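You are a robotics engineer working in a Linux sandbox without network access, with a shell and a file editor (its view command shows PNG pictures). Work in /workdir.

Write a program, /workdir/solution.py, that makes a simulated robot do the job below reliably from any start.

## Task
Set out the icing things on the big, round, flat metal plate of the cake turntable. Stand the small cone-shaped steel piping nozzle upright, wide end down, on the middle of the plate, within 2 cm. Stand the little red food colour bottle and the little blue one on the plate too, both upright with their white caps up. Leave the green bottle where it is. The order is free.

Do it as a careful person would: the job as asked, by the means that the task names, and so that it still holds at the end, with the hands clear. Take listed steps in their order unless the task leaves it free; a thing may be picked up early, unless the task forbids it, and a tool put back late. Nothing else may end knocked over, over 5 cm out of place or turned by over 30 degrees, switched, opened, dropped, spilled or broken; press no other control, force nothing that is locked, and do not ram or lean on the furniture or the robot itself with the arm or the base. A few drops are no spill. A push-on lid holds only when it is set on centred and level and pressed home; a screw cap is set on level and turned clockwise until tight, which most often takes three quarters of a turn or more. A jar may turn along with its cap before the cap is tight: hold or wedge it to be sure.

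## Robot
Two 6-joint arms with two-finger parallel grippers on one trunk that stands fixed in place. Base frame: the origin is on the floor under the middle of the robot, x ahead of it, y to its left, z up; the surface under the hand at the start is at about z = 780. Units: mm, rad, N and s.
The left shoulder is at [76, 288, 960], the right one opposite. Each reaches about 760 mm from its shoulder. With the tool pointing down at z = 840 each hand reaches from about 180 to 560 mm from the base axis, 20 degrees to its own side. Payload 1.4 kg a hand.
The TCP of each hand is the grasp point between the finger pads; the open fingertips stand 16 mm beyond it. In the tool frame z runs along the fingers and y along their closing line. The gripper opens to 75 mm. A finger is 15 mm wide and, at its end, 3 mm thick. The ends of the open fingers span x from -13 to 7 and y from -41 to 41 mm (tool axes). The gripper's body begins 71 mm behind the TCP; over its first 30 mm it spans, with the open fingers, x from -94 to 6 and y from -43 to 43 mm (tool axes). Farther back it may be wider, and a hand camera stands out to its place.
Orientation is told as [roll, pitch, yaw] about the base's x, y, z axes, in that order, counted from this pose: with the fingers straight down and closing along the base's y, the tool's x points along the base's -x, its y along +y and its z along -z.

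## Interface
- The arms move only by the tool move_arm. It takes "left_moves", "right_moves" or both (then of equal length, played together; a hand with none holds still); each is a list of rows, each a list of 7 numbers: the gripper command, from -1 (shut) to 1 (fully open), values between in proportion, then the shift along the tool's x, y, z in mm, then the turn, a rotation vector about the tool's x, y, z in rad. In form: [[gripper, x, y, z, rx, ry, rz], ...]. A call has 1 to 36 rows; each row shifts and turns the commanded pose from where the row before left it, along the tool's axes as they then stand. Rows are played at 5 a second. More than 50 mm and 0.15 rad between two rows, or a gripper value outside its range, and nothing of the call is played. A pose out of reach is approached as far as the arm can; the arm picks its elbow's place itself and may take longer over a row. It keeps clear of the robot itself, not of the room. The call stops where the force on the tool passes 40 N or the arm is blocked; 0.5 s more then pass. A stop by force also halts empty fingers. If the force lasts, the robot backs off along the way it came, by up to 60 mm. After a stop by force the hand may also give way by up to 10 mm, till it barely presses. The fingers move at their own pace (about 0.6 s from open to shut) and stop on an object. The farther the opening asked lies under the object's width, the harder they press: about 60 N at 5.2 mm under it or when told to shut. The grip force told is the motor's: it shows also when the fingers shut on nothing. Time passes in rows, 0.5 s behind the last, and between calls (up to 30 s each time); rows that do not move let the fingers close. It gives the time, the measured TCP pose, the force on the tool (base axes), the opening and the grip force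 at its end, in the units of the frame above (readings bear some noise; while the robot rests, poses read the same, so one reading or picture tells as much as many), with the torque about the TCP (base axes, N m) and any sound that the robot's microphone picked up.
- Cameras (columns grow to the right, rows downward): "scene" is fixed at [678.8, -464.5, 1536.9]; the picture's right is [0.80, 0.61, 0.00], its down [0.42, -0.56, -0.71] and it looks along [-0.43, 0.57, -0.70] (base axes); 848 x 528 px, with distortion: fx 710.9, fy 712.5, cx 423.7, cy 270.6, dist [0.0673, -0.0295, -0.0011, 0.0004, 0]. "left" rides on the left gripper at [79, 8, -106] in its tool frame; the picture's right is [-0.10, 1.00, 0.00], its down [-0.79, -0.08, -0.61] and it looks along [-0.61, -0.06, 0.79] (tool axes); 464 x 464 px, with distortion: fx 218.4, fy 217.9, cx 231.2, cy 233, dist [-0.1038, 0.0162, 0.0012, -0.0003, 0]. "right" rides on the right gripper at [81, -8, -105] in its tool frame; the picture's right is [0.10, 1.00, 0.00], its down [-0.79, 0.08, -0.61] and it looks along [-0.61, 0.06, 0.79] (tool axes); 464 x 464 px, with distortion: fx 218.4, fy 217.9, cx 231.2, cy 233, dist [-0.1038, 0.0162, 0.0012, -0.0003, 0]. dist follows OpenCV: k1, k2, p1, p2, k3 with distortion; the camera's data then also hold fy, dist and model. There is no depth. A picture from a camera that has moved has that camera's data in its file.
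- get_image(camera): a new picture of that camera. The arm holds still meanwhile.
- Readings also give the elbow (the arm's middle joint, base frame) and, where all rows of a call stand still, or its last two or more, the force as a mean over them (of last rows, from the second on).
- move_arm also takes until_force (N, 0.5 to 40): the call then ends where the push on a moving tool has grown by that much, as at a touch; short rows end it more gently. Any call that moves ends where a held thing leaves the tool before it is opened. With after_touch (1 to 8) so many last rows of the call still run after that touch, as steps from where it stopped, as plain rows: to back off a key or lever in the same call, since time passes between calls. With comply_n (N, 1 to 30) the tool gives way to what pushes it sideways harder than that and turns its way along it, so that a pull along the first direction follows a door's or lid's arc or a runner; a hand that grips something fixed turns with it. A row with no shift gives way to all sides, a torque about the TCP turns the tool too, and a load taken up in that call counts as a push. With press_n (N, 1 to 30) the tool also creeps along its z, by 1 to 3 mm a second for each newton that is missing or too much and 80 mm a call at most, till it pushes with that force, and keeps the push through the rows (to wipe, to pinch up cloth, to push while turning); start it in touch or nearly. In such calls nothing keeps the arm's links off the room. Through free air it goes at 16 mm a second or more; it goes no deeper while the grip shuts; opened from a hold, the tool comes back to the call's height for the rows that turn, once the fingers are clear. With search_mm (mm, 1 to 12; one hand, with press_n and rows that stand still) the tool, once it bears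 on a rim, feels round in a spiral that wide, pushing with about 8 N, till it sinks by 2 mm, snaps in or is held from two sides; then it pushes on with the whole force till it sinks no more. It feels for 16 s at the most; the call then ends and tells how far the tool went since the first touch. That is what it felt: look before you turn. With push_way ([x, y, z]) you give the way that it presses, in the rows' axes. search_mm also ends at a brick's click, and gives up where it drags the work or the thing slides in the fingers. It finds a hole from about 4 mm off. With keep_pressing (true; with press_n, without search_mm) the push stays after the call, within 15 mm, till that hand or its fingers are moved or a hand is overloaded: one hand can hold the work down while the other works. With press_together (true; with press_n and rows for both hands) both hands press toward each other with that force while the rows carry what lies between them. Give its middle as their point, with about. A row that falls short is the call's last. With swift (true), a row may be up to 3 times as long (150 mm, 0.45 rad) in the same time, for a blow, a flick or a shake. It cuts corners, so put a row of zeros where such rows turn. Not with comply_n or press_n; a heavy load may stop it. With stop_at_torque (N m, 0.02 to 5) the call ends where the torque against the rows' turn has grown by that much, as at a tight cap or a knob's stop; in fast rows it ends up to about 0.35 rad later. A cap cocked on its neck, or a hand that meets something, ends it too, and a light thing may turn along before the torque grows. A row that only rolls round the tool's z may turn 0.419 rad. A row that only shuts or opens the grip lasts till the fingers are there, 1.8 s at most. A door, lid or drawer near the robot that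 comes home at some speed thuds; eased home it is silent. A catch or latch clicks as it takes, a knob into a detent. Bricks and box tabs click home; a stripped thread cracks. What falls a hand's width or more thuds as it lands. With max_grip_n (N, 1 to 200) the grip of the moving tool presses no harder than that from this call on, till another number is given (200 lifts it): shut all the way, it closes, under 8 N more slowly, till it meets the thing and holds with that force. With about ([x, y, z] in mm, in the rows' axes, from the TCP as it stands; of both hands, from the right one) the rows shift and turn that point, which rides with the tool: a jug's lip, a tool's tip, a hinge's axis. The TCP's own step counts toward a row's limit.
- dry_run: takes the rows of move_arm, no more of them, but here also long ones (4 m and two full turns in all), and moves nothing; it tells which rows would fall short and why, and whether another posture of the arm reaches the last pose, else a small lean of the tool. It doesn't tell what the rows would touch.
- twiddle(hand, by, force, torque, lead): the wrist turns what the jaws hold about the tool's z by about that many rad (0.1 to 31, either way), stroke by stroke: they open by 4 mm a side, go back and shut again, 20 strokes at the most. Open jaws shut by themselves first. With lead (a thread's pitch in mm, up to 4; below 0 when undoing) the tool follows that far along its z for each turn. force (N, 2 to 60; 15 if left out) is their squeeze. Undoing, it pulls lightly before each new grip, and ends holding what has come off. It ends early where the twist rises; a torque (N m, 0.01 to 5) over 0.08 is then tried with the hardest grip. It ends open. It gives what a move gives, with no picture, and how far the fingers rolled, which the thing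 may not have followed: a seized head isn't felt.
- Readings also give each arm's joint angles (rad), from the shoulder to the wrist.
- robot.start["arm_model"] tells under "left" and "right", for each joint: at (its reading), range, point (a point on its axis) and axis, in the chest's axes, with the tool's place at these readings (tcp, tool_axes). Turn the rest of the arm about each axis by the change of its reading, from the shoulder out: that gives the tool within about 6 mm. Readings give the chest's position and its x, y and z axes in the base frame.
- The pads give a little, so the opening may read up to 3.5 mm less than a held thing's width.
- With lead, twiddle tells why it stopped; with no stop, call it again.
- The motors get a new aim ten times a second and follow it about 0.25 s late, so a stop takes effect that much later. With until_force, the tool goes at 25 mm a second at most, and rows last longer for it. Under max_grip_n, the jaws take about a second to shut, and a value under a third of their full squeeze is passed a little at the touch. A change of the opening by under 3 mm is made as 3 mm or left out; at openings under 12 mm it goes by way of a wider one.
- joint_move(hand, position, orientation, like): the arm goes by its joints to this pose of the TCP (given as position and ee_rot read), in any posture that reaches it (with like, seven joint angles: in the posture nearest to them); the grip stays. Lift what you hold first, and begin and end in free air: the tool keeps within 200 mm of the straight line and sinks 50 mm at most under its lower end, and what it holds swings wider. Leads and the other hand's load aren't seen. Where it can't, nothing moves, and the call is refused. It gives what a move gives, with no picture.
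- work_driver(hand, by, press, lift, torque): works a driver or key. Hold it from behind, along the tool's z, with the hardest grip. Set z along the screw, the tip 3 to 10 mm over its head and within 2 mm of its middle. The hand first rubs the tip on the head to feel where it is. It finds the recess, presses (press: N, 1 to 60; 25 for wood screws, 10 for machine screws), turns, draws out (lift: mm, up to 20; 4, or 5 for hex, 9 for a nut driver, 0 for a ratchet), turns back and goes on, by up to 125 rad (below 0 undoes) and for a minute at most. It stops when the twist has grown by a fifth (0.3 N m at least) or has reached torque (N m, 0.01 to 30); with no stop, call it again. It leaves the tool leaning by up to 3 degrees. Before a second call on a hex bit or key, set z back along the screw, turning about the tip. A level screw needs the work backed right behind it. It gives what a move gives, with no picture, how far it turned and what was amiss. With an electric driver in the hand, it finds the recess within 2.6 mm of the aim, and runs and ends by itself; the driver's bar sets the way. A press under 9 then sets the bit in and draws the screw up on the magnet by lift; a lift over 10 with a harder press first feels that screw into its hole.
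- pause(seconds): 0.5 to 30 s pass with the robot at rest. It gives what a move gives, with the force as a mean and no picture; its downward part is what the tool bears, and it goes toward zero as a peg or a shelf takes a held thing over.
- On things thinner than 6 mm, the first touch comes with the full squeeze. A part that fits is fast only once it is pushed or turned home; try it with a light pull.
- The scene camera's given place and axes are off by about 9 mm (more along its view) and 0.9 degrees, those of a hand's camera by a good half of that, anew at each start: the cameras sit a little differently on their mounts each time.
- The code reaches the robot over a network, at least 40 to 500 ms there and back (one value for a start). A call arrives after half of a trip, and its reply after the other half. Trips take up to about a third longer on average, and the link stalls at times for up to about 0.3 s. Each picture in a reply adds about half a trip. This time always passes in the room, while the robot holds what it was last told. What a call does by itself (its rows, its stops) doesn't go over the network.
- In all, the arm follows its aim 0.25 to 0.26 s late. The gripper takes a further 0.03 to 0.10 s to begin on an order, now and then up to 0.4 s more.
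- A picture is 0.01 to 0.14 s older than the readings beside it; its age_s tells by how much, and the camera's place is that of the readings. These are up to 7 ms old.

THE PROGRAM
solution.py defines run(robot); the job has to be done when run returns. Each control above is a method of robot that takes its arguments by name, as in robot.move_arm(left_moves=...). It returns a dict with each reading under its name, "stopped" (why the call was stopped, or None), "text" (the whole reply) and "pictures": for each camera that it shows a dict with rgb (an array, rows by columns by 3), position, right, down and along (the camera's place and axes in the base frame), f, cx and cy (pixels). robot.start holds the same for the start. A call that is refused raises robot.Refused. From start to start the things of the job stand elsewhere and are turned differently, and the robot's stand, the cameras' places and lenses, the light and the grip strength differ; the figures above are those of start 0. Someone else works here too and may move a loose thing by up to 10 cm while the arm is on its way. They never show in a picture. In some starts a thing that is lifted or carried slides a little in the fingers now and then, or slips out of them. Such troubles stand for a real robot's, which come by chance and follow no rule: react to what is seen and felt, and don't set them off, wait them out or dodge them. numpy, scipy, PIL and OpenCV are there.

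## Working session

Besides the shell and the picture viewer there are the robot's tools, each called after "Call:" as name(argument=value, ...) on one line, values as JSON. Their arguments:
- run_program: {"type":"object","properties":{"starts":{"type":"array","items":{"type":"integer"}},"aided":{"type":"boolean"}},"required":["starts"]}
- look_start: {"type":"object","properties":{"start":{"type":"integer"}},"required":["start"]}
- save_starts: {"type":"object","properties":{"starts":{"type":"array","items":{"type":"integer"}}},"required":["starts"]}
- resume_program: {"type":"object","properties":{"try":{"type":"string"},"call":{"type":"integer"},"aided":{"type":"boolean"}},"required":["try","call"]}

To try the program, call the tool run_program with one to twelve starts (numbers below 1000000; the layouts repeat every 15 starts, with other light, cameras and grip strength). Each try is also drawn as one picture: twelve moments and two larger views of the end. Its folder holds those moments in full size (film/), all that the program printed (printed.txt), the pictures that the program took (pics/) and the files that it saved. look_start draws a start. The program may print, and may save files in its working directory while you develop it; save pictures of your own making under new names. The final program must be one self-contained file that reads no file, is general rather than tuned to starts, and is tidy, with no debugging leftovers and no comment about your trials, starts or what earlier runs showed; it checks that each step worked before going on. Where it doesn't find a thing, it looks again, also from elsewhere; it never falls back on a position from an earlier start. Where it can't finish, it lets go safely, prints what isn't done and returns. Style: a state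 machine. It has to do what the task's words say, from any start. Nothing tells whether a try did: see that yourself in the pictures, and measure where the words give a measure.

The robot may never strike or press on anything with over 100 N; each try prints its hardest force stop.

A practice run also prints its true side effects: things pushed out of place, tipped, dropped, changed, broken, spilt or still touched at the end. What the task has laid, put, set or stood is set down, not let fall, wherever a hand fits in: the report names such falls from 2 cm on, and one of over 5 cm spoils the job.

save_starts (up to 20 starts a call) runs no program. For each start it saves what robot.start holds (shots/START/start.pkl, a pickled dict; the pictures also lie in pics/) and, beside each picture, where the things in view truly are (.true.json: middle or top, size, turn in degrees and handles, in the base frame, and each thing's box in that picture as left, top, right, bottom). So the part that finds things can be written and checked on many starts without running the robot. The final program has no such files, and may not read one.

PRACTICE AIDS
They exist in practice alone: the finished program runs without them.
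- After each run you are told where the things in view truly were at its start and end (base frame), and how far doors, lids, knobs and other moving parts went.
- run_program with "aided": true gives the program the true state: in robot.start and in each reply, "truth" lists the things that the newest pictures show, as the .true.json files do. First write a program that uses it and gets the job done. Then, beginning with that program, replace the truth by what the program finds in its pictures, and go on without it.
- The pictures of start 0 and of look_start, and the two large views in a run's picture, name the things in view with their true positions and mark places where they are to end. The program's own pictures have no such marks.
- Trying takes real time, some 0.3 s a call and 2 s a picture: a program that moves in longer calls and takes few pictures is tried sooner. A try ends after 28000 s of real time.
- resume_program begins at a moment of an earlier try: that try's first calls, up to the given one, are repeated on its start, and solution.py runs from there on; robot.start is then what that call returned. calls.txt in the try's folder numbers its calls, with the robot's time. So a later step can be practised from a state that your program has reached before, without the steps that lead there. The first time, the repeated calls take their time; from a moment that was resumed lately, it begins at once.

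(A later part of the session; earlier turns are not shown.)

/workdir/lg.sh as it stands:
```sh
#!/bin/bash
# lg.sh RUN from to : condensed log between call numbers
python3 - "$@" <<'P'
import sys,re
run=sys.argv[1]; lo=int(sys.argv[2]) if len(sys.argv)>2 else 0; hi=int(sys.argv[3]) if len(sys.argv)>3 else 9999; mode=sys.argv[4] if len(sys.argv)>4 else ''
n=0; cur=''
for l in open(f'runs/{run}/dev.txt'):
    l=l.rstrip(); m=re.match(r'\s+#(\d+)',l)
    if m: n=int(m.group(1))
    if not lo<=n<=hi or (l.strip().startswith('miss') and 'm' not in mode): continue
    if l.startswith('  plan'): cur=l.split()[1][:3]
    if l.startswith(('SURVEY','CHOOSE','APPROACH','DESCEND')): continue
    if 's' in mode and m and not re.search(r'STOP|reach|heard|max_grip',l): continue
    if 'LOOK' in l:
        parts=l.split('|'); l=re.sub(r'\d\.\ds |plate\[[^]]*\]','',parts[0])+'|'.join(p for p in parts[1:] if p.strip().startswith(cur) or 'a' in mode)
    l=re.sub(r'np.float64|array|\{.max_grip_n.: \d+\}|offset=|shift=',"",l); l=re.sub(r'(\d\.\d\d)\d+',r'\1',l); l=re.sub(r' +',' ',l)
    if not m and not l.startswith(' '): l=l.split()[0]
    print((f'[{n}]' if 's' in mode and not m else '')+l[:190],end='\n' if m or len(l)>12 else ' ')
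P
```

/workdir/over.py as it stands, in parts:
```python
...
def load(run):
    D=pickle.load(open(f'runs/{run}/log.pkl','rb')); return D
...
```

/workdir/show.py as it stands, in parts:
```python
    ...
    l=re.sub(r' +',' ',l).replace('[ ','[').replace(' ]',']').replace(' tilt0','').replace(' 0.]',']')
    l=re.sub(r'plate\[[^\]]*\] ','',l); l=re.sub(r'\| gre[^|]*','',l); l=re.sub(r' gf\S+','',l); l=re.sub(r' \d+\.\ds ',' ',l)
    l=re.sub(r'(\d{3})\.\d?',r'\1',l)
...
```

```bash
cd /workdir && ./lg.sh 022_start4 0 135 | cut -c1-170
```

```text
 #0 LOOK scene [0.88, 0.73, 0.78] err[-4.4 2.9] red+1 st [337.4 219.6 0. ] err[-4.6 3.6 0. ] tilt0 | blu-0 None | gre+1 st [646.8 -5.9 0. ] err[-3.2 2.1 0. ] tilt0 | pip-
 #0 LOOK left [0.96, 0.91, 0.56] err[-5.2 0.5] red+2 st [336.7 217.2 0. ] err[-5.3 1.2 0. ] tilt0 | blu-0 None | pip-0 None
 #0 LOOK right [0.95, 0.79, 0.75] err[-5.2 0.5] blu+1 st [525.6 -9.4 0. ] err[-28.4 -3.4 0. ] tilt0 | pip+1 st [690.1 59.9 0. ] err?
 #1 t5 r rows11 g1.00 pos[ 295.9 -399.5 1011.3] F[ 2.3 -0.8 1.8] gap75.0 gf0.1
 #2 t9 l rows16 g1.00 pos[487.4 50.5 930.8] F[-6.1 4.8 -0.3] gap75.0 gf0.1
 #3 LOOK left [0.82, 0.77, 0.79, 0.86] err[-13.5 -2.9] blu+2 st [532.3 -8.5 0. ] err[-21.7 -2.5 0. ] tilt0 | gre+2 st [634.1 -14. 0. ] err[-15.9 -6. 0. ] tilt0
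 #4 t12 l rows6 g1.00 pos[524. 143.6 936.2] F[-0.3 -1.2 0.1] gap75.0 gf0.0
 #5 LOOK left [0.85, 0.75, 0.78, 0.89] err[-14.8 -2. ] blu+3 st [533.4 -8.3 0. ] err[-20.6 -2.3 0. ] tilt0 | gre+3 st [631.1 -12.8 0. ] err[-18.9 -4.8 0. ] tilt0
 #6 t16 l rows9 g1.00 pos[361.8 220.9 982.6] F[ 4.6 -1.2 2.6] gap75.0 gf0.1
 #7 LOOK left [0.84, 0.61, 0.8, 0.75] err[-13.6 -2.4] red+3 st [327.6 215.5 0. ] err[-14.4 -0.5 0. ] tilt0 | gre+4 st [632.5 -13.9 0. ] err[-17.5 -5.9 0. ] tilt0 | pip+1 
 #8 t20 l rows8 g1.00 pos[304.3 137.9 900.7] F[-2.9 1.9 -0.1] gap75.0 gf0.1
 #9 LOOK left [0.91, 0.82, 0.69] err[-13.6 -2.3] red+4 st [327.6 215.6 0. ] err[-14.4 -0.4 0. ] tilt0 | pip+2 st [317.1 143.6 0. ] err[-15.9 -0.4 0.2] tilt0
 plan piping nozzle standing left h16 op50 pitch -0.20 spin 228 -> Place(([0., 0., 0.]), yaw=(4.60))
 #10 t30 l rows27 g1.00 pos[323.5 126.9 937.1] F[ 2.4 -1.6 0.3] gap75.0 gf0.1
 #11 LOOK left [0.98, 0.43, 0.74] err[-12.8 -1.7] pip+3 st [317.7 144.6 0. ] err[-15.3 0.6 0.2] tilt0
 #12 t33 l rows7 g0.33 pos[322.7 127.9 844.5] F[ 0.2 -1.5 2.2] gap49.9 gf0.0
 #13 LOOK left [0.97, 0.69] err[-13. -1.7] pip+1 st [363.4 119. 0. ] err[-14.6 -2. 0.2] tilt0
 #14 LOOK left [0.96, 0.7] err[-13. -1.7] pip+2 st [363.4 118.9 0. ] err[-14.6 -2.1 0.2] tilt0
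 plan piping nozzle standing left h16 op50 pitch -0.40 spin 240 -> Place(([0., 0., 0.]), yaw=(1.46))
 #15 t40 l rows9 g0.33 pos[364.9 93.9 898.4] F[-2.2 4.2 -0.7] gap49.9 gf0.1
 #16 LOOK left [0.96, 0.81, 0.61] err[-12.7 -1.7] pip+3 st [362.9 119.8 0. ] err[-15.1 -1.2 0.2] tilt0
 #17 t43 l rows6 g0.33 pos[362.4 94.9 839.9] F[0.6 0.3 1.9] gap49.9 gf0.1
 #18 LOOK left [0.97, 0.67] err[-12.8 -1.7] pip+4 st [362.8 119.8 0. ] err[-15.2 -1.2 0.2] tilt0
ALIGN  #19 t45 l rows4 g0.33 pos[367.1 103.5 817.8] F[-0.9 -0.4 2.2] gap49.9 gf0.1
 #20 t46 l rows3 g0.33 pos[372.4 111. 799.7] F[-0.6 -1.1 2.1] gap49.9 gf0.1
 #21 t48 l rows1 g0.33 pos[372.3 111. 800.2] F[-0.7 -0.3 -0.3] gap49.9 gf0.0
 #22 LOOK left [0.96, 0.88] err[-12.8 -1.7] pip+5 st [362.8 119.8 0. ] err[-15.2 -1.2 0.2] tilt0
GRASP  #23 t51 l rows2 g-1.00 pos[372.4 111.1 800.2] F[-0.4 0. -0.1] gap19.1 gf18.3
 #24 t52 l rows2 g-1.00 pos[371.9 110.8 812.5] F[ 0. -1.4 -2.8] gap19.1 gf18.5 T[380. 123. 813.] 1
CARRY  #25 t54 l rows36 g-1.00 pos[360.3 93.9 863.4] F[ 0.1 0.1 -0.7] gap0.0 gf0.0 STOP stopped in row 6 (left hand): the held thing left the tool; the commanded pose is 
 PRINT CARRY: stopped in row 6 (left hand): the held thing left the tool; the commanded pose is now the measured one
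RECOVER  PRINT the piping nozzle has slipped out of the fingers
 #26 t56 l rows2 g0.33 pos[360.5 94.3 863.1] F[-0.5 -0.1 -0.5] gap49.7 gf0.0
 #27 LOOK left [0.98, 0.64] err[-12.9 -1.7] pip-0 None
 #28 LOOK scene [0.88, 0.74, 0.74, 0.8] err[-13.1 -1.5] pip-0 None
 #29 t64 l rows25 g0.33 pos[329.8 158. 944.1] F[ 4.2 -2.3 0.4] gap49.7 gf0.1
 #30 LOOK left [0.8, 0.76, 0.83] err[-13.1 -1.5] pip-0 None
 #31 t69 l rows12 g0.33 pos[350.1 59.6 921. ] F[-3.1 4.7 -1.4] gap49.7 gf0.0
 #32 LOOK left [0.72, 0.81, 0.83, 0.74, 0.75] err[-13. -1.8] pip+1 ly [372.7 105.4 50.1] err[-14.9 -1.5 0.3] tilt100
 #33 t74 l rows11 g0.33 pos[251.5 180.4 975.2] F[ 2.1 -2.9 2.5] gap49.7 gf0.0
 #34 LOOK left [0.78, 0.69, 0.8, 0.76, 0.52] err[-12.7 -2.1] pip+2 ly [373. 105.4 49.4] err[-14.4 -1.7 0.3] tilt100
 plan piping nozzle lying right h3 op75.0 pitch 0.80 spin 0 -> Pull(([-45. , -77.9, 0. ]), turn=(1.57))
 #35 t82 l rows10 g0.33 pos[ 294.4 409.5 1011.1] F[-1.6 -2.3 -4.3] gap49.7 gf0.1
 #36 t88 r rows27 g1.00 pos[349. 87.7 904.5] F[2.2 0.3 3.2] gap75.0 gf0.0
 #37 LOOK right [0.88, 0.76, 0.77, 0.77, 0.87] err[-12.5 -0.5] pip+3 ly [374. 106.7 49.8] err[-13.5 -0.3 0.3] tilt100
 #38 t91 r rows8 g1.00 pos[361.7 88.5 836.3] F[-0.3 0.1 2.8] gap75.0 gf0.1
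 #39 t92 r rows1 g1.00 pos[360.4 88.7 836.4] F[ 3.7 3.1 -1.1] gap75.0 gf0.0
 #40 t93 r rows1 g1.00 pos[358.9 90.4 838.7] F[ 2.8 2.9 -2.1] gap75.0 gf0.0
 #41 LOOK right [0.91, 0.65, 0.84, 0.83, 0.86] err[-12.3 0. ] pip+4 ly [374.3 107.3 49.7] err[-13.2 0.3 0.3] tilt100
ALIGN  #42 t95 r rows3 g1.00 pos[370.2 105.4 827.4] F[-2.3 -4.7 0.7] gap75.0 gf0.0
 #43 t96 r rows3 g1.00 pos[379.2 118.3 814.6] F[-4.2 -4.5 1.2] gap75.0 gf0.1
 #44 t97 r rows1 g1.00 pos[379.1 116.7 813.8] F[ 4.9 6. -3.3] gap75.0 gf0.1
 #45 t98 r rows1 g1.00 pos[379.2 117.5 816.9] F[ 1. 0.4 -3. ] gap75.0 gf0.0
 #46 t99 r rows1 g1.00 pos[380. 115.9 815.2] F[-3.6 -3.2 2.4] gap75.0 gf0.0
 #47 LOOK right [0.84, 0.82] err[-12.3 -0.2] pip+5 ly [374.1 107.3 49.5] err[-13.3 0.2 0.3] tilt100
 #48 t101 r rows3 g1.00 pos[379.6 115.5 808.6] F[-1.2 -1.3 5.3] gap75.0 gf0.1
 #49 t102 r rows2 g1.00 pos[380.2 115.3 807.9] F[-4.8 -3.6 8.8] gap75.0 gf0.1
 #50 t103 r rows1 g1.00 pos[380. 115.2 809.2] F[-4.5 -4. 1.1] gap75.0 gf0.1
PULL  #51 t108 r rows2 g-1.00 pos[382.1 114.8 810.1] F[-2.5 -1.9 0.9] gap24.4 gf6.5
 #52 t115 r rows29 g-1.00 pos[375.9 38.9 802.8] F[-6.1 -4.3 0. ] gap24.2 gf6.1
 #53 t116 r rows2 g-1.00 pos[376.9 41.5 799.7] F[4.4 1.2 2.6] gap24.2 gf5.8
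 #54 t117 r rows2 g-1.00 pos[376.6 42. 799.2] F[3.8 0.9 3.4] gap24.2 gf5.9
 #55 t118 r rows1 g-1.00 pos[376.8 40.3 799.7] F[-6.3 -3.3 0.6] gap24.2 gf6.3
 #56 t120 r rows2 g1.00 pos[381.7 46.2 802.9] F[0.5 0.3 1.5] gap74.5 gf0.0
 #57 t122 r rows6 g1.00 pos[406.3 20.5 830.3] F[-4. -0.7 0.2] gap74.5 gf0.1
 #58 LOOK right [0.83, 0.77, 0.88] err[-11.9 -0.8] pip+1 ly [367.2 31.8 138.4] err[-13.5 1.7 0.3] tilt100
 #59 LOOK right [0.86, 0.79, 0.87] err[-12. -1.1] pip+2 ly [366.1 32.4 139. ] err[-14.7 2.1 0.3] tilt100
 plan piping nozzle lying right h20 op50 pitch -0.60 spin 0 -> Place(([0., 0., 0.]), yaw=(0.83))
 #60 t132 r rows25 g1.00 pos[334.4 77.6 953.2] F[0.8 3.2 2.1] gap74.5 gf0.0
 #61 LOOK right [0.84, 0.79, 0.92, 0.6] err[-11.8 -0.3] pip+3 ly [367.3 32.5 140.9] err[-13.9 1.7 0.3] tilt100
 #62 t136 r rows8 g0.33 pos[333.4 71.7 833.8] F[-0.8 -2.8 1.4] gap50.6 gf0.2
 #63 t137 r rows1 g0.33 pos[333.5 73.2 836.1] F[-0.9 -5.4 -0.4] gap50.6 gf0.1
 #64 LOOK right [0.95, 0.74, 0.55] err[-11.8 -0.3] pip+4 ly [367.5 32.7 142.7] err[-14.1 1.3 0.3] tilt100
ALIGN  #65 t139 r rows3 g0.33 pos[344.8 63.4 821.8] F[ 2.1 9.9 -2. ] gap50.6 gf0.1
 #66 t140 r rows1 g0.33 pos[344.9 64.4 824.7] F[ 0.7 -1.1 -1.3] gap50.6 gf0.0
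 #67 t141 r rows3 g0.33 pos[353.9 57.1 806.1] F[-0.5 0.9 1.7] gap50.6 gf0.0
 #68 t142 r rows1 g0.33 pos[353.3 58.8 812.1] F[-1.3 -5.1 -0.9] gap50.6 gf0.0
 #69 t143 r rows1 g0.33 pos[354.7 58.5 813.1] F[-1.1 2.9 0.6] gap50.6 gf0.0
 #70 LOOK right [0.88, 0.86, 0.5] err[-11.8 -0.3] pip+5 ly [367.4 32.8 142.7] err[-14.2 1.5 0.3] tilt100
 #71 t146 r rows6 g0.33 pos[353.3 57.2 799.6] F[-1.5 -2.2 3.4] gap50.4 gf0.2
 #72 t147 r rows2 g0.33 pos[353.8 57.5 799.4] F[0. 6.6 3.5] gap50.4 gf0.1
 #73 t148 r rows1 g0.33 pos[353.8 56.4 800.2] F[-1.1 0.4 0.2] gap50.4 gf0.1
GRASP  #74 t151 r rows2 g-1.00 pos[355.3 56.9 800. ] F[0. 1.8 0.9] gap20.7 gf6.4
 #75 t152 r rows2 g-1.00 pos[354.8 55.4 809.1] F[ 1.5 4.7 -2.9] gap20.7 gf6.4 T[365. 44. 795.] 100
CARRY  #76 t159 r rows36 g-1.00 pos[406.6 142.5 943. ] F[ -5.9 -11.2 -3.3] gap10.6 gf0.0 STOP stopped in row 28 (right hand): the held thing left the tool; the commanded 
 PRINT CARRY: stopped in row 28 (right hand): the held thing left the tool; the commanded pose is now the measured one
RECOVER  PRINT the piping nozzle has slid in the fingers
CARRY  #77 t163 r rows15 g-1.00 pos[462.3 224.7 985.6] F[-0.5 0.5 3.1] gap0.0 gf19.5 T[317. -54. 787.] 100
RECOVER  PRINT the piping nozzle has slipped out of the fingers
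 #78 t164 r rows2 g0.33 pos[462.1 224.2 980.8] F[-0.7 0.1 1.7] gap49.7 gf0.1
 #79 LOOK right [0.83] err[-11.8 -0.1] pip-0 None
 #80 LOOK scene [0.93] err[-11.7 -0. ] pip-0 None
 #81 t169 r rows8 g0.33 pos[380.6 121.3 967.2] F[5.8 7.6 0.6] gap49.7 gf0.1
 #82 LOOK right [0.7, 0.78, 0.76, 0.92] err[-11.7 0.1] pip-0 None
 #83 t173 r rows7 g0.33 pos[497.5 42. 930.1] F[-9.5 -4.4 -2. ] gap49.7 gf0.1
 #84 LOOK right [0.84, 0.94, 0.77, 0.89] err[-11.7 0.5] pip-0 None
 #85 t181 r rows26 g0.33 pos[ 292.9 -405.1 1016.7] F[ 2.7 -0.8 2.2] gap49.7 gf0.0
 #86 t183 l rows7 g0.33 pos[406.6 403.9 921.4] F[-5.7 -1.6 -1.7] gap49.7 gf0.0
 #87 LOOK left [0.85, 0.77] err[-10.7 0.1] pip-0 None
 #88 t186 l rows5 g0.33 pos[421.8 450. 922.9] F[-3.1 -3.1 -1.3] gap49.7 gf0.1
 #89 LOOK left [0.83, 0.88] err[-10.8 0. ] pip-0 None
 #90 t192 l rows16 g0.33 pos[326.1 95.5 944.3] F[ 2.7 -1.1 0. ] gap49.7 gf0.0
 #91 LOOK left [0.83, 0.66, 0.79, 0.8] err[-10.7 -0.1] pip+1 ly [286.5 -42.2 324.4] err[-13.5 -0.4 0.3] tilt100
 #92 t196 l rows7 g0.33 pos[244.8 7.6 918.2] F[ 3.6 -4.4 1.7] gap49.7 gf0.1
 #93 LOOK left [0.75, 0.8, 0.81, 0.86] err[-10.7 -0.1] pip+2 ly [286.6 -42.1 324.3] err[-13.4 -0.3 0.3] tilt100
 plan piping nozzle lying right h20 op50 pitch -0.60 spin 0 -> Place(([0., 0., 0.]), yaw=(1.25))
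 #94 t203 l rows20 g0.33 pos[ 293.3 405.9 1015.4] F[2.9 0.1 0.5] gap49.7 gf0.2
 #95 t208 r rows20 g0.33 pos[337.3 -63.7 898.1] F[-1.3 -1.5 0.1] gap49.7 gf0.0
 #96 LOOK right [0.86, 0.79, 0.94, 0.59] err[-10.7 0.1] pip+3 ly [287.1 -42.1 324.4] err[-12.9 -0.2 0.3] tilt100
 #97 t210 r rows6 g0.33 pos[335.2 -65. 832.7] F[ 0.5 -0.6 1.3] gap49.7 gf0.1
 #98 LOOK right [0.8, 0.96, 0.63] err[-10.6 0.1] pip+4 ly [287. -42.1 324.6] err[-13. -0.3 0.3] tilt100
ALIGN  #99 t212 r rows3 g0.33 pos[323. -55.9 818.6] F[ 5.4 1.5 -1.8] gap49.7 gf0.0
 #100 t213 r rows3 g0.33 pos[314.8 -48.2 806.9] F[-0.4 0.3 2.4] gap49.7 gf0.0
 #101 t214 r rows1 g0.33 pos[312.9 -51.1 804.3] F[2.7 2. 0.9] gap49.7 gf0.0
 #102 t215 r rows1 g0.33 pos[312.7 -50.2 803. ] F[ 2.1 0.9 -0.9] gap49.7 gf0.1
 #103 LOOK right [0.73, 0.51] err[-10.6 0.3] pip+5 ly [287.2 -42.1 324.6] err[-12.8 -0.2 0.3] tilt100
 #104 t217 r rows1 g0.33 pos[315.2 -52. 806. ] F[-0.2 0. -2. ] gap49.7 gf0.1
 #105 t218 r rows1 g0.33 pos[314.9 -51.4 805.5] F[0.2 1.5 0.4] gap49.7 gf0.0
 #106 LOOK right [0.91, 0.55] err[-10.6 0.3] pip+6 ly [287.2 -42.1 324.5] err[-12.8 -0.3 0.3] tilt100
 #107 t220 r rows4 g0.33 pos[315.6 -52.7 797. ] F[-1.8 0.3 3.8] gap49.7 gf0.0
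 #108 t221 r rows3 g0.33 pos[315.3 -52.5 796.6] F[-3.8 -1.8 4.8] gap49.7 gf0.1
 #109 t222 r rows1 g0.33 pos[314.8 -51.4 797.6] F[ 0.9 0.2 -0.8] gap49.7 gf0.1
GRASP  #110 t225 r rows2 g-1.00 pos[315.2 -52. 797.4] F[ 2.1 1.1 -0.2] gap19.8 gf4.8
 #111 t226 r rows2 g-1.00 pos[316. -51.7 809.3] F[-0.1 0.1 -2.6] gap19.8 gf5.3 T[319. -53. 799.] 100
CARRY  #112 t234 r rows36 g-1.00 pos[ 462.8 212.9 1001. ] F[-8.7 -9.7 -1.2] gap19.8 gf4.9 T[474. 215. 980.] 6
 #113 t236 r rows5 g-1.00 pos[464. 224.8 953.6] F[-0.1 0.6 3.3] gap19.8 gf4.7 T[475. 227. 933.] 3
 #114 t238 r rows4 g-1.00 pos[464.7 223.5 922.6] F[0.8 0.6 2.4] gap19.8 gf4.7 T[475. 227. 902.] 3
SET_DOWN  #115 LOOK right [0.77] err[-10.6 0.2] pip+7 he [ 14.3 22.2 -113.9] err[-13. 6.4 8.9] tilt3
 #116 t240 r rows1 g-1.00 pos[461.8 223.4 917.6] F[ 0.1 -0.7 -0.1] gap0.0 gf0.1 STOP stopped in row 1 (right hand): the held thing left the tool; the commanded pose is no
 PRINT SET_DOWN: stopped in row 1 (right hand): the held thing left the tool; the commanded pose is now the measured one
RECOVER  PRINT the piping nozzle has slipped out of the fingers
 #117 t242 r rows2 g0.33 pos[461.7 223.4 917.7] F[-0.9 0.4 -0.3] gap50.6 gf0.0
 #118 LOOK right [] err[-10.6 0.2] pip-0 None
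 #119 LOOK scene [0.92] err[-10.6 0.2] pip-0 None
 #120 t246 r rows12 g0.33 pos[384.9 120. 963.9] F[6.4 8.1 2.2] gap50.6 gf0.0
 #121 LOOK right [0.7, 0.79, 0.82, 0.77] err[-10.6 0.2] pip-0 None
 #122 t251 r rows7 g0.33 pos[496.2 43.4 930.7] F[-0.6 0.1 0.4] gap50.6 gf0.1
 #123 LOOK right [0.84, 0.92, 0.79, 0.9] err[-10.6 0.3] pip-0 None
 #124 t259 r rows26 g0.33 pos[ 291.7 -404.5 1017.8] F[ 4.7 -0.9 2.4] gap50.6 gf0.0
 #125 t261 l rows7 g0.33 pos[407.7 401.5 922.5] F[-7. -2.6 -2.8] gap49.7 gf0.1
 #126 LOOK left [0.88, 0.79] err[-10.3 0.1] pip-0 None
 #127 t265 l rows5 g0.33 pos[421.9 451.1 918.8] F[-2.3 -3.1 -0.6] gap49.7 gf0.1
 #128 LOOK left [0.84, 0.88] err[-10.4 0.1] pip-0 None
 #129 t271 l rows18 g0.33 pos[325.6 96. 938.5] F[ 1.6 -0.5 2.1] gap49.7 gf0.1
 #130 LOOK left [0.86, 0.7, 0.82, 0.73] err[-10.2 -0.2] pip+1 ly [457.5 206.2 248.2] err[-11.3 -0.2 0.3] tilt100
 #131 t276 l rows7 g0.33 pos[411.8 207.5 966.2] F[ 6.2 -2.7 2.1] gap49.7 gf0.1
 #132 LOOK left [0.85, 0.82, 0.82] err[-10.2 -0.1] pip+2 ly [457.4 206.2 249.4] err[-11. -0.4 0.3] tilt100
 plan piping nozzle lying left h20 op50 pitch -0.60 spin 0 -> Place(([0., 0., 0.]), yaw=(5.86))
 #133 t283 l rows22 g0.33 pos[447.9 158.1 920.7] F[-5.9 5.3 -0.3] gap49.7 gf0.1
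 #134 LOOK left [0.92, 0.88, 0.71] err[-10.2 0.1] pip+3 ly [457.4 206.2 249.9] err[-10.8 -0.4 0.3] tilt100
 #135 t285 l rows2 g0.33 pos[446.2 154.9 926.1] F[ 2.2 -0.5 -1.6] gap49.7 gf0.0
```

```bash
cd /workdir && ./lg.sh 022_start47 50 100 a | cut -c1-330 | sed 's/| gre[^|]*//; s/| red[^|]*//' ; cat runs/022_start47/printed.txt | tail -5
```

```text
 #50 LOOK left [0.65, 0.76] err[ 4.3 -1.7] blu+11 st [ 423.2 -190.5 0. ] err[ 3.2 -2.5 0. ] tilt0 
ALIGN  #51 t107 l rows4 g0.49 pos[ 405. -179.6 835.7] F[-5.3 5.7 1.3] gap56.4 gf0.0
 #52 t109 l rows3 g0.49 pos[ 413.7 -187.8 818. ] F[-4.8 6.6 0.2] gap56.4 gf0.1
 #53 t110 l rows1 g0.49 pos[ 413.3 -187.9 818.2] F[ 2.9 -4.1 0.1] gap56.4 gf0.1
 #54 LOOK left [0.81, 0.78] err[ 4.3 -1.6] blu+12 st [ 423.3 -190.5 0. ] err[ 3.3 -2.5 0. ] tilt0 
 #55 t111 l rows1 g0.49 pos[ 416. -186.4 818.8] F[-2.4 3.9 0.5] gap56.4 gf0.1
 #56 t112 l rows1 g0.49 pos[ 417.4 -188.2 821.3] F[-2.4 1.8 0.5] gap56.4 gf0.1
 #57 t113 l rows1 g0.49 pos[ 416.5 -188.3 821.1] F[-3.4 1.8 -0.8] gap56.4 gf0.0
 #58 LOOK left [0.73, 0.76] err[ 4.3 -1.6] blu+13 st [ 423.3 -190.5 0. ] err[ 3.3 -2.5 0. ] tilt0 
GRASP  #59 t117 l rows2 g-1.00 pos[ 416.8 -187.8 821.1] F[-1.2 1.1 0.5] gap24.8 gf17.2
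 #60 t118 l rows2 g-1.00 pos[ 414.5 -183.5 828.5] F[-0.3 0.2 -3. ] gap24.8 gf16.2 T[ 417. -184. 824.] 1
 #61 t120 l rows2 g-1.00 pos[ 415.8 -189.3 838.9] F[-2.7 5.5 -1.5] gap24.8 gf17.0 T[ 420. -188. 835.] 0
CARRY  #62 t126 l rows27 g-1.00 pos[432.1 114.1 960.7] F[-2.3 -0.8 2.6] gap24.8 gf16.6 T[434. 112. 960.] 0
 #63 t128 l rows4 g-1.00 pos[431. 113.4 930.3] F[ 3. -0.4 3.1] gap24.8 gf16.5 T[434. 113. 929.] 0
SET_DOWN  #64 LOOK left [0.76, 0.8, 0.81] err[ 4.6 -1.7] red+3 st [421.4 23.5 0. ] err[ 4.4 -1.5 0. ] tilt0 | blu+14 he [ 18.9 32.2 -139.6] err[ 6.5 -1.8 0.6] tilt0
 #65 t130 l rows2 g-1.00 pos[430. 113.2 921.5] F[-0.4 0.7 1.6] gap24.8 gf16.2 T[433. 113. 920.] 0
 #66 t131 l rows4 g-1.00 pos[434.6 109.9 912.1] F[ 2.1 -0.4 2.7] gap24.8 gf16.4 T[438. 110. 911.] 1
 #67 t133 l rows3 g-1.00 pos[435.2 109.8 911.6] F[0.3 0.4 3.2] gap24.8 gf16.3 T[438. 110. 911.] 2
 #68 t134 l rows1 g-1.00 pos[436.1 110. 912.6] F[ 0.7 -0.2 -1. ] gap24.8 gf16.5 T[439. 110. 911.] 2
RELEASE  #69 t135 l rows2 g0.49 pos[436.1 110.1 912.5] F[ 2.1 -0.5 1.7] gap55.8 gf0.0
 #70 t137 l rows6 g0.49 pos[411.7 128.6 945.8] F[ 1.9 -2.2 0.5] gap55.8 gf0.0
 #71 LOOK left [0.81, 0.77, 0.86, 0.8] err[ 4.5 -1.4] red+4 st [421.5 24.1 0. ] err[ 5.5 -2.9 0. ] tilt0 | blu+2 st [445.9 108.1 0. ] err[ 5.9 -0.9 0. ] tilt0 | pip+1 st [413.4 70.6 0. ] err
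 #72 t141 l rows8 g0.49 pos[359.4 92.4 984.5] F[-5.2 5.3 -4.5] gap55.8 gf0.1
 #73 LOOK left [0.78, 0.84, 0.88, 0.93] err[ 4.4 -1.1] red+5 st [421.3 24.6 0. ] err[ 5.3 -2.4 0. ] tilt0 | blu+3 st [445.5 108.3 0. ] err[ 5.5 -0.7 0. ] tilt0 | pip+2 st [413.3 70.5 0. ] er
 plan piping nozzle standing left h21 op50 pitch 0.30 spin 264 -> Place(([0., 0., 0.]), yaw=(0.41))
 #74 t149 l rows16 g0.49 pos[411.8 85. 990. ] F[-7.4 3.2 -2.6] gap55.8 gf0.1
 #75 LOOK left [0.9, 0.83, 0.63, 0.74, 0.74] err[3.5 0.1] red+6 st [419.8 26.4 0. ] err[ 3.8 -0.6 0. ] tilt0 | blu+4 st [444.7 109.7 0. ] err[4.7 0.7 0. ] tilt0 
 #76 t152 l rows5 g0.33 pos[409. 85.5 942.9] F[ 5.2 -3.2 1.2] gap49.9 gf0.1
 #77 LOOK left [0.86, 0.83, 0.72, 0.74, 0.8] err[3.5 0.1] red+7 st [419.7 26.5 0. ] err[ 3.7 -0.5 0. ] tilt0 | blu+5 st [444.8 109.8 0. ] err[4.8 0.8 0. ] tilt0 
ALIGN  #78 t154 l rows3 g0.33 pos[408.2 79. 918.5] F[ 5. -1.9 1.2] gap49.9 gf0.1
 #79 t155 l rows3 g0.33 pos[407.6 72.8 902.1] F[ 0.2 -0.1 2.3] gap49.9 gf0.0
 #80 t156 l rows1 g0.33 pos[409.2 74.1 902.7] F[ 4.9 -3.5 0.5] gap49.9 gf0.0
 #81 LOOK left [0.85, 0.73, 0.73, 0.69] err[3.5 0.2] blu+6 st [444.6 109.8 0. ] err[4.6 0.8 0. ] tilt0 | pip+5 st [411.9 72.3 0. ] err
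 #82 t157 l rows1 g0.33 pos[409.3 71. 902.7] F[ 3.7 -1.8 1.1] gap49.9 gf0.1
 #83 t158 l rows1 g0.33 pos[409.7 72.6 902.8] F[-0.6 1. -0.8] gap49.9 gf0.0
 #84 LOOK left [0.83, 0.73, 0.7, 0.79, 0.78] err[3.7 0.1] red+8 st [419.4 26.6 0. ] err[ 3.4 -0.4 0. ] tilt0 | blu+7 st [444.6 109.7 0. ] err[4.6 0.7 0. ] tilt0 
GRASP  #85 t162 l rows2 g-1.00 pos[409. 72.9 902.9] F[0.2 1.1 0.5] gap17.4 gf17.1
 #86 t163 l rows2 g-1.00 pos[407.2 73.3 915.8] F[-2.3 2. -3.2] gap17.4 gf17.1 T[407. 73. 908.] 1
CARRY  #87 t170 l rows31 g-1.00 pos[463.8 44.1 949.8] F[ 9.6 -5.1 1.5] gap16.4 gf16.9 T[468. 47. 939.] 3
 #88 t171 l rows4 g-1.00 pos[464.1 44. 923.7] F[ 2.4 -2.3 0. ] gap16.4 gf17.0 T[468. 46. 913.] 3
SET_DOWN  #89 LOOK left [0.56, 0.79, 0.86, 0.91, 0.77] err[3. 0.7] red+9 st [418.8 26.8 0. ] err[ 2.8 -0.2 0. ] tilt0 | blu+8 st [443.5 110.3 0. ] err[3.5 1.3 0. ] tilt0 
 #90 t173 l rows4 g-1.00 pos[472.6 55.9 945.4] F[-7.6 5. -3.1] gap16.4 gf17.4 T[476. 57. 936.] 4
 #91 t175 l rows4 g-1.00 pos[472.5 54.7 935. ] F[ 4.6 -2.3 1.7] gap16.4 gf17.3 T[477. 58. 925.] 4
 #92 t176 l rows2 g-1.00 pos[472.9 52.9 928.1] F[ 2.9 -1.4 0.4] gap16.4 gf17.3 T[477. 56. 918.] 4
 #93 t177 l rows1 g-1.00 pos[472.1 53.3 926.8] F[ 1.7 -0.6 1.8] gap16.4 gf17.4 T[477. 56. 917.] 4
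RELEASE  #94 t178 l rows2 g0.33 pos[471.1 54.2 927.2] F[-3. 1.1 -1.3] gap50.2 gf0.1
 #95 t180 l rows6 g0.33 pos[458.7 49.1 970.3] F[-5.6 3.5 -3.1] gap50.2 gf0.0
 #96 LOOK left [0.85, 0.69, 0.88, 0.85, 0.67] err[2.1 1.1] red+10 st [417.9 27.1 0. ] err[1.9 0.1 0. ] tilt0 | blu+9 st [442.4 110.6 0. ] err[2.4 1.6 0. ] tilt0 
 #97 t185 l rows13 g0.33 pos[460.8 90.9 969.5] F[ 8.6 -6.1 3.1] gap50.2 gf0.1
 #98 LOOK left [0.75, 0.8, 0.82, 0.8, 0.73] err[1.9 1.3] red+11 st [417.7 27.5 0. ] err[1.7 0.5 0. ] tilt0 | blu+10 st [442.1 110.8 0. ] err[2.1 1.8 0. ] tilt0 
 plan piping nozzle lying left h10 op56.0 pitch 0.60 spin 0 -> Pull(([ -0., -45., 0.]), turn=(-2.09))
 #99 t192 l rows13 g0.33 pos[476.3 46.3 990.5] F[-6.1 5.7 -4.1] gap50.2 gf0.1
 #100 LOOK left [0.78, 0.72, 0.89, 0.89, 0.83] err[1.9 1.4] red+12 st [417.6 27.6 0. ] err[1.6 0.6 0. ] tilt0 | blu+11 st [442. 110.9 0. ] err[2. 1.9 0. ] tilt0 
states 61 pics 44 real 762 ['pip pull', 'pip lying']
```

```bash
cd /workdir && python3 over.py 022_start47 84,89,14 3 3 132,130,332,330 && grep -n "#89\|#14 " runs/022_start47/dev.txt | sed 's/| [rbg][^|]*//g' && python3 - <<'E'
import pickle,numpy as np
D=pickle.load(open('runs/022_start47/log.pkl','rb'))
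for i in range(40,74):
    n,k,r=D['log'][i]
    print(i,[ (np.round(x['centre']).tolist(),x.get('tilt')) for x in r.get('truth') or [] if x['name']=='piping nozzle'],end='; ')
E
```

```text
34:  #14 LOOK left 0.5s [0.63, 0.8] plate[473.   47.4] err[ 3.  -5.6] | pip+7 he [   8.7   22.3 -134.1] err[ 4.1 -4.8  1.1] tilt0
181:  #89 LOOK left 0.1s [0.56, 0.79, 0.86, 0.91, 0.77] plate[473.   53.7] err[3.  0.7] | pip+7 he [  21.    57.3 -162.1] err[ -4.8  -4.  -29.5] tilt3
40 [([473.0, 50.0, 895.0], 0)]; 41 [([473.0, 50.0, 895.0], 0)]; 42 [([473.0, 50.0, 895.0], 0)]; 43 [([473.0, 50.0, 895.0], 0)]; 44 [([473.0, 50.0, 895.0], 0)]; 45 [([473.0, 50.0, 895.0], 0)]; 46 [([473.0, 50.0, 895.0], 0)]; 47 [([427.0, 97.0, 895.0], 0)]; 48 [([427.0, 97.0, 895.0], 0)]; 49 [([427.0, 97.0, 895.0], 0)]; 50 [([427.0, 97.0, 895.0], 0)]; 51 [([427.0, 97.0, 895.0], 0)]; 52 [([427.0, 97.0, 895.0], 0)]; 53 [([427.0, 97.0, 895.0], 0)]; 54 [([427.0, 97.0, 895.0], 0)]; 55 [([427.0, 97.0, 895.0], 0)]; 56 [([427.0, 97.0, 895.0], 0)]; 57 [([427.0, 97.0, 895.0], 0)]; 58 [([427.0, 97.0, 895.0], 0)]; 59 [([427.0, 97.0, 895.0], 0)]; 60 [([427.0, 97.0, 895.0], 0)]; 61 [([427.0, 97.0, 895.0], 0)]; 62 [([427.0, 97.0, 895.0], 0)]; 63 [([425.0, 95.0, 896.0], 5)]; 64 [([425.0, 95.0, 895.0], 0)]; 65 [([424.0, 94.0, 895.0], 0)]; 66 [([423.0, 92.0, 895.0], 0)]; 67 [([423.0, 92.0, 895.0], 0)]; 68 [([423.0, 92.0, 895.0], 0)]; 69 [([408.0, 72.0, 895.0], 0)]; 70 [([408.0, 72.0, 895.0], 0)]; 71 [([408.0, 72.0, 895.0], 0)]; 72 [([408.0, 72.0, 895.0], 0)]; 73 [([408.0, 72.0, 895.0], 0)]; 
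```

View /workdir/v/o.png

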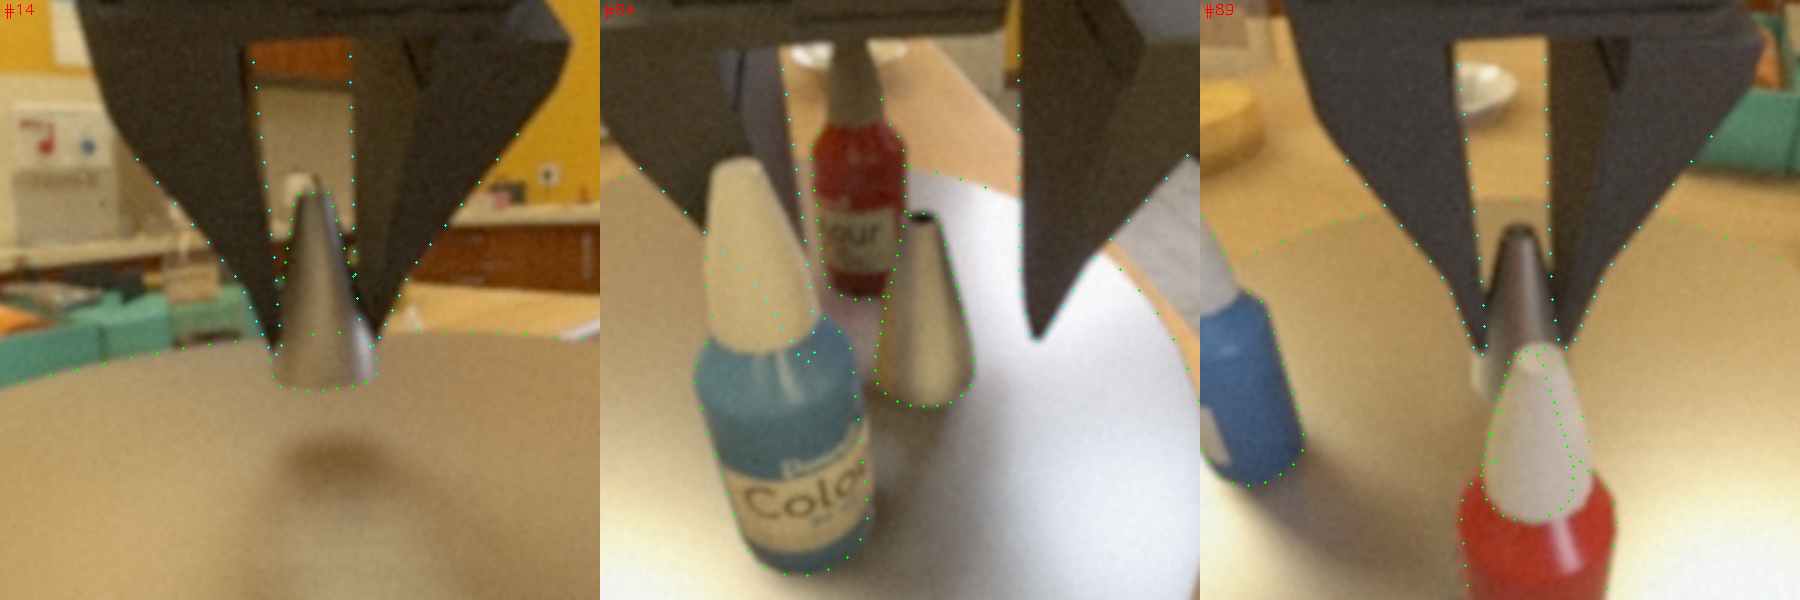

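```bash
cd /workdir && python3 - <<'E'
import glob,re,collections
C=collections.Counter()
for f in sorted(glob.glob('runs/01[4-9]*/dev.txt')+glob.glob('runs/02*/dev.txt')):
    cur=None; out=[]
    for l in open(f):
        if l.startswith('  plan'): cur=l.split()[1][:3]+'-'+l.split()[3][:3]; lifted=False; forced=False
        if l.startswith('CARRY') and not lifted: lifted=True; C[cur,'carry']+=1; out.append(cur)
        if 'DEV DROP' in l: forced=True; out[-1]+='(F)'; C[cur,'forced']+=1
        if 'slipped out' in l and not forced:
            C[cur,'slip']+=1
            if not lifted: out.append(cur+'(at lift)')
            out[-1]+='(SLIP)'
        if 'has slid' in l: C[cur,'slid']+=1; out[-1:]=[(out[-1] if out else '')+'(slid)']
    if any('(' in o or 'lyi' in o for o in out): print(f.split('/')[1],*out)
print(sorted(C.items()))
E
cat src/devlog.py
```

```text
014_start30 pip-sta(F) pip-sta red-sta blu-sta
014_start34 pip-sta(F) red-sta(F) blu-sta(F)
014_start42 pip-sta(F) pip-sta red-sta(F) red-lyi blu-sta
015_start34 pip-lyi red-lyi
019_start46 pip-sta(SLIP)
021_start34 pip-sta(F) pip-sta red-sta blu-sta(F) blu-lyi
021_start44 pip-sta(F) pip-lyi red-sta(F) blu-sta
021_start48 pip-sta(F) pip-sta red-sta(F) red-sta blu-sta
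021_start50 pip-sta(F) pip-lyi red-sta blu-sta
021_start52 pip-sta(F) pip-lyi pip-sta red-sta blu-sta
021_start53 pip-sta(F) pip-sta red-sta blu-sta
021_start55 (slid) pip-sta(F) pip-sta red-sta blu-sta(F) blu-lyi
021_start58 pip-sta(F) pip-sta red-sta blu-sta
022_start31 pip-sta(slid) red-sta blu-sta
022_start4 pip-sta(SLIP) pip-lyi(slid)(SLIP) pip-lyi(SLIP) pip-lyi red-sta blu-sta
022_start47 pip-sta red-sta blu-sta pip-sta pip-lyi
[(('blu-lyi', 'carry'), 2), (('blu-sta', 'carry'), 40), (('blu-sta', 'forced'), 3), (('pip-lyi', 'carry'), 8), (('pip-lyi', 'slid'), 1), (('pip-lyi', 'slip'), 2), (('pip-sta', 'carry'), 58), (('pip-sta', 'forced'), 11), (('pip-sta', 'slid'), 2), (('pip-sta', 'slip'), 2), (('red-lyi', 'carry'), 2), (('red-sta', 'carry'), 40), (('red-sta', 'forced'), 4)]

# ======== DEV WRAPPER (not part of the final program)
_run = run
def run(robot):
    import pickle, time, traceback
    np.set_printoptions(suppress=True, linewidth=200, precision=1)
    START = robot.start
    if globals().get('RESUME'):
        START = dict(robot.pause(seconds=0.5)); START['pictures'] = {c: robot.get_image(camera=c)['pictures'][c] for c in ('scene', 'left', 'right')}
    LOG = [('start', None, START)]
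    RT = {}
    F = open('dev.txt', 'w')
    import builtins
    def say(*a): F.write(' '.join(map(str, a)) + '\n'); F.flush()
    def _print(*a): say('  PRINT', *a); builtins.print(*a)
    globals()['print'] = _print
    def tz(r):
        th = t.thing
        if not th or th.posture != 'held': return ''
        T = [x for x in r.get('truth') or [] if x['name'] == ('piping nozzle' if not th.colour else 'food colour bottle')]
        if not T: return ''
        b = min(T, key=lambda x: length(np.array(r[th.hand + '_position']) - x['centre']))
        return f"T{np.array(b['centre'])} {b.get('tilt')}"
    class R:
        Refused = robot.Refused; start = START
        def __getattr__(self, n):
            def call(**k):
                t1 = time.time(); r = getattr(robot, n)(**k); RT[n + k.get('camera', '')] = RT.get(n + k.get('camera', ''), 0) + time.time() - t1; LOG.append((n, k, r)); i = len(LOG) - 1
                if n == 'move_arm':
                    h = 'left' if 'left_moves' in k else 'right'; rows = k[h + '_moves']
                    say(f"  #{i} t{r['clock']:.0f} {h[0]} rows{len(rows)} g{rows[0][0]:.2f} {({a: b for a, b in k.items() if 'moves' not in a}) or ''} pos{np.array(r[h+'_position'])} F{np.array(r[h+'_force'])} gap{r[h+'_finger_gap']} gf{r[h+'_gripper_force']}", ('STOP ' + str(r['stopped'])) if r['stopped'] else '', [b for a, b in r.items() if 'out of reach' in a] or '', [str(a) + str(b) for a, b in r.items() if 'sound' in a or 'hear' in a] or '', tz(r))
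                return r
            return call
    t = Task(R()); w = t.world
    if globals().get('RESUME'):
        for th in t.wanted: th.may_lie = True
        for h in SIDES:
            if START[h + '_finger_gap'] < 70: t.arms.set_fingers(h, 75)
        LOG[1:] = []
    def truth_of(th):
        T = LOG[-1][2].get('truth') or []
        T = [x for x in T if x['name'] == ('piping nozzle' if not th.colour else 'food colour bottle')]
        if not T or not th.posture: return ''
        P = w.pose_of(th)
        if th.posture == 'held': P = t.arms.tool(th.hand) @ P
        c = P(th.shape.height / 2 * UP); b = min(T, key=lambda x: length(c - x['centre']))
        return f" err{c - b['centre']} tilt{b.get('tilt')}" if length(c - b['centre']) < 60 else ' err?'
    up = w.update; acc = w._accept; sc = []
    def accept(fit): sc.append(round(float(fit.score), 2)); acc(fit)
    w._accept = accept
    def update(view):
        sc.clear(); t0 = time.time(); seen = up(view)
        T = [x for x in (LOG[-1][2].get('truth') or []) if x['name'] == 'cake turntable plate']
        say(f"  #{len(LOG)-1} LOOK {view.name} {time.time()-t0:.1f}s {sc} plate{w.plate[:2]}" + (f" err{w.plate[:2]-T[0]['centre'][:2]}" if T else ''), *[f"| {th.name[:3]}{'+' if th in seen else '-'}{th.sightings} {th.posture and th.posture[:2]} " + (f"{w.x[th.slot]*(1,1,57.3)}" if th.posture else '') + (truth_of(th) if th in seen else '') for th in w.things if th in seen or not th.posture or th is t.thing])
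        LOG.append(('world', (w.x.copy(), w.P.copy(), [(th.posture, th.floor, th.hand, th.sightings) for th in w.things], {h: a.copy() for h, a in t.arms.aims.items()}), None)); WS.append((len(LOG) - 2, LOG.pop()))
        return seen
    WS = []
    w.update = update
    play = t.arms._play; AIMS = []
    def _play(hand, aims, **o):
        a0 = t.arms.aims[hand].copy(); q0 = read_joints(t.arms.reading, hand); s = play(hand, aims, **o)
        AIMS.append((len(LOG) - 1, hand, a0, q0, np.array(aims), read_joints(t.arms.reading, hand), s)); return s
    t.arms._play = _play
    run_ = t.arms._run
    def _run_(hand, path, **o):
        s = run_(hand, path, **o); say(f"       miss {t.arms.tool(hand).p - tool_pose(hand, path[-1]).p} lag {np.round((t.arms.aims[hand]-read_joints(t.arms.reading, hand))*1000)}"); return s
    t.arms._run = _run_
    seq = []; NOTES = []
    if globals().get('DROPS'):
        rng = np.random.default_rng(int(abs(robot.start['pictures']['scene']['position'][0]) * 100) + DROPS); done = set(); follow = t.arms.follow
        def _follow(hand, vias):
            th = t.thing
            if seq[-1] == 'car' and th not in done and len(vias) > 6:
                done.add(th)
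                if rng.random() < DROP_SHARE[th.name[0]]:
                    k = int(rng.integers(3, len(vias))); follow(hand, vias[:k]); gap = t.arms.gap(hand)
                    t.arms.openings[hand] = gap + 9; t.arms._run(hand, np.array([t.arms.joints(hand), vias[k]])); t.arms.set_fingers(hand, 0)
                    NOTES.append('DEVDROP ' + th.name[:3]); say('  DEV DROP'); return
            follow(hand, vias)
        t.arms.follow = _follow
    for s in State:
        n = s.name.lower()
        if hasattr(t, n):
            def f(fn=getattr(t, n), n=n):
                say(n.upper(), t.thing.name if t.thing else ''); seq.append(n[:3]); r = fn()
                if n == 'choose' and r is State.APPROACH:
                    g = t.grip; R_ = g.held.R; P_ = t.taking_pose()
                    say(f"  plan {t.thing.name} {t.thing.posture} {g.hand} h{g.held.inverse()(PAD)[2]:.0f} op{g.opening} pitch {math.atan2(-P_.R[2,0],-P_.R[2,2]):.2f} spin {np.degrees(g.spin):.0f} -> {t.way}")
                    if t.thing.posture == 'lying' or length(t.way.offset) > 80: NOTES.append(t.thing.name[:3] + (' pull' if isinstance(t.way, Pull) else ' ' + t.thing.posture))
                return r
            setattr(t, n, f)
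    t0 = time.time()
    try: t.run()
    except Exception: say(traceback.format_exc()); builtins.print(traceback.format_exc()[-300:])
    builtins.print('states', len(seq), 'pics', len(WS), 'real', round(time.time() - t0), NOTES)
    pickle.dump(dict(log=LOG, worlds=WS, aims=AIMS), open('log.pkl', 'wb'))
```

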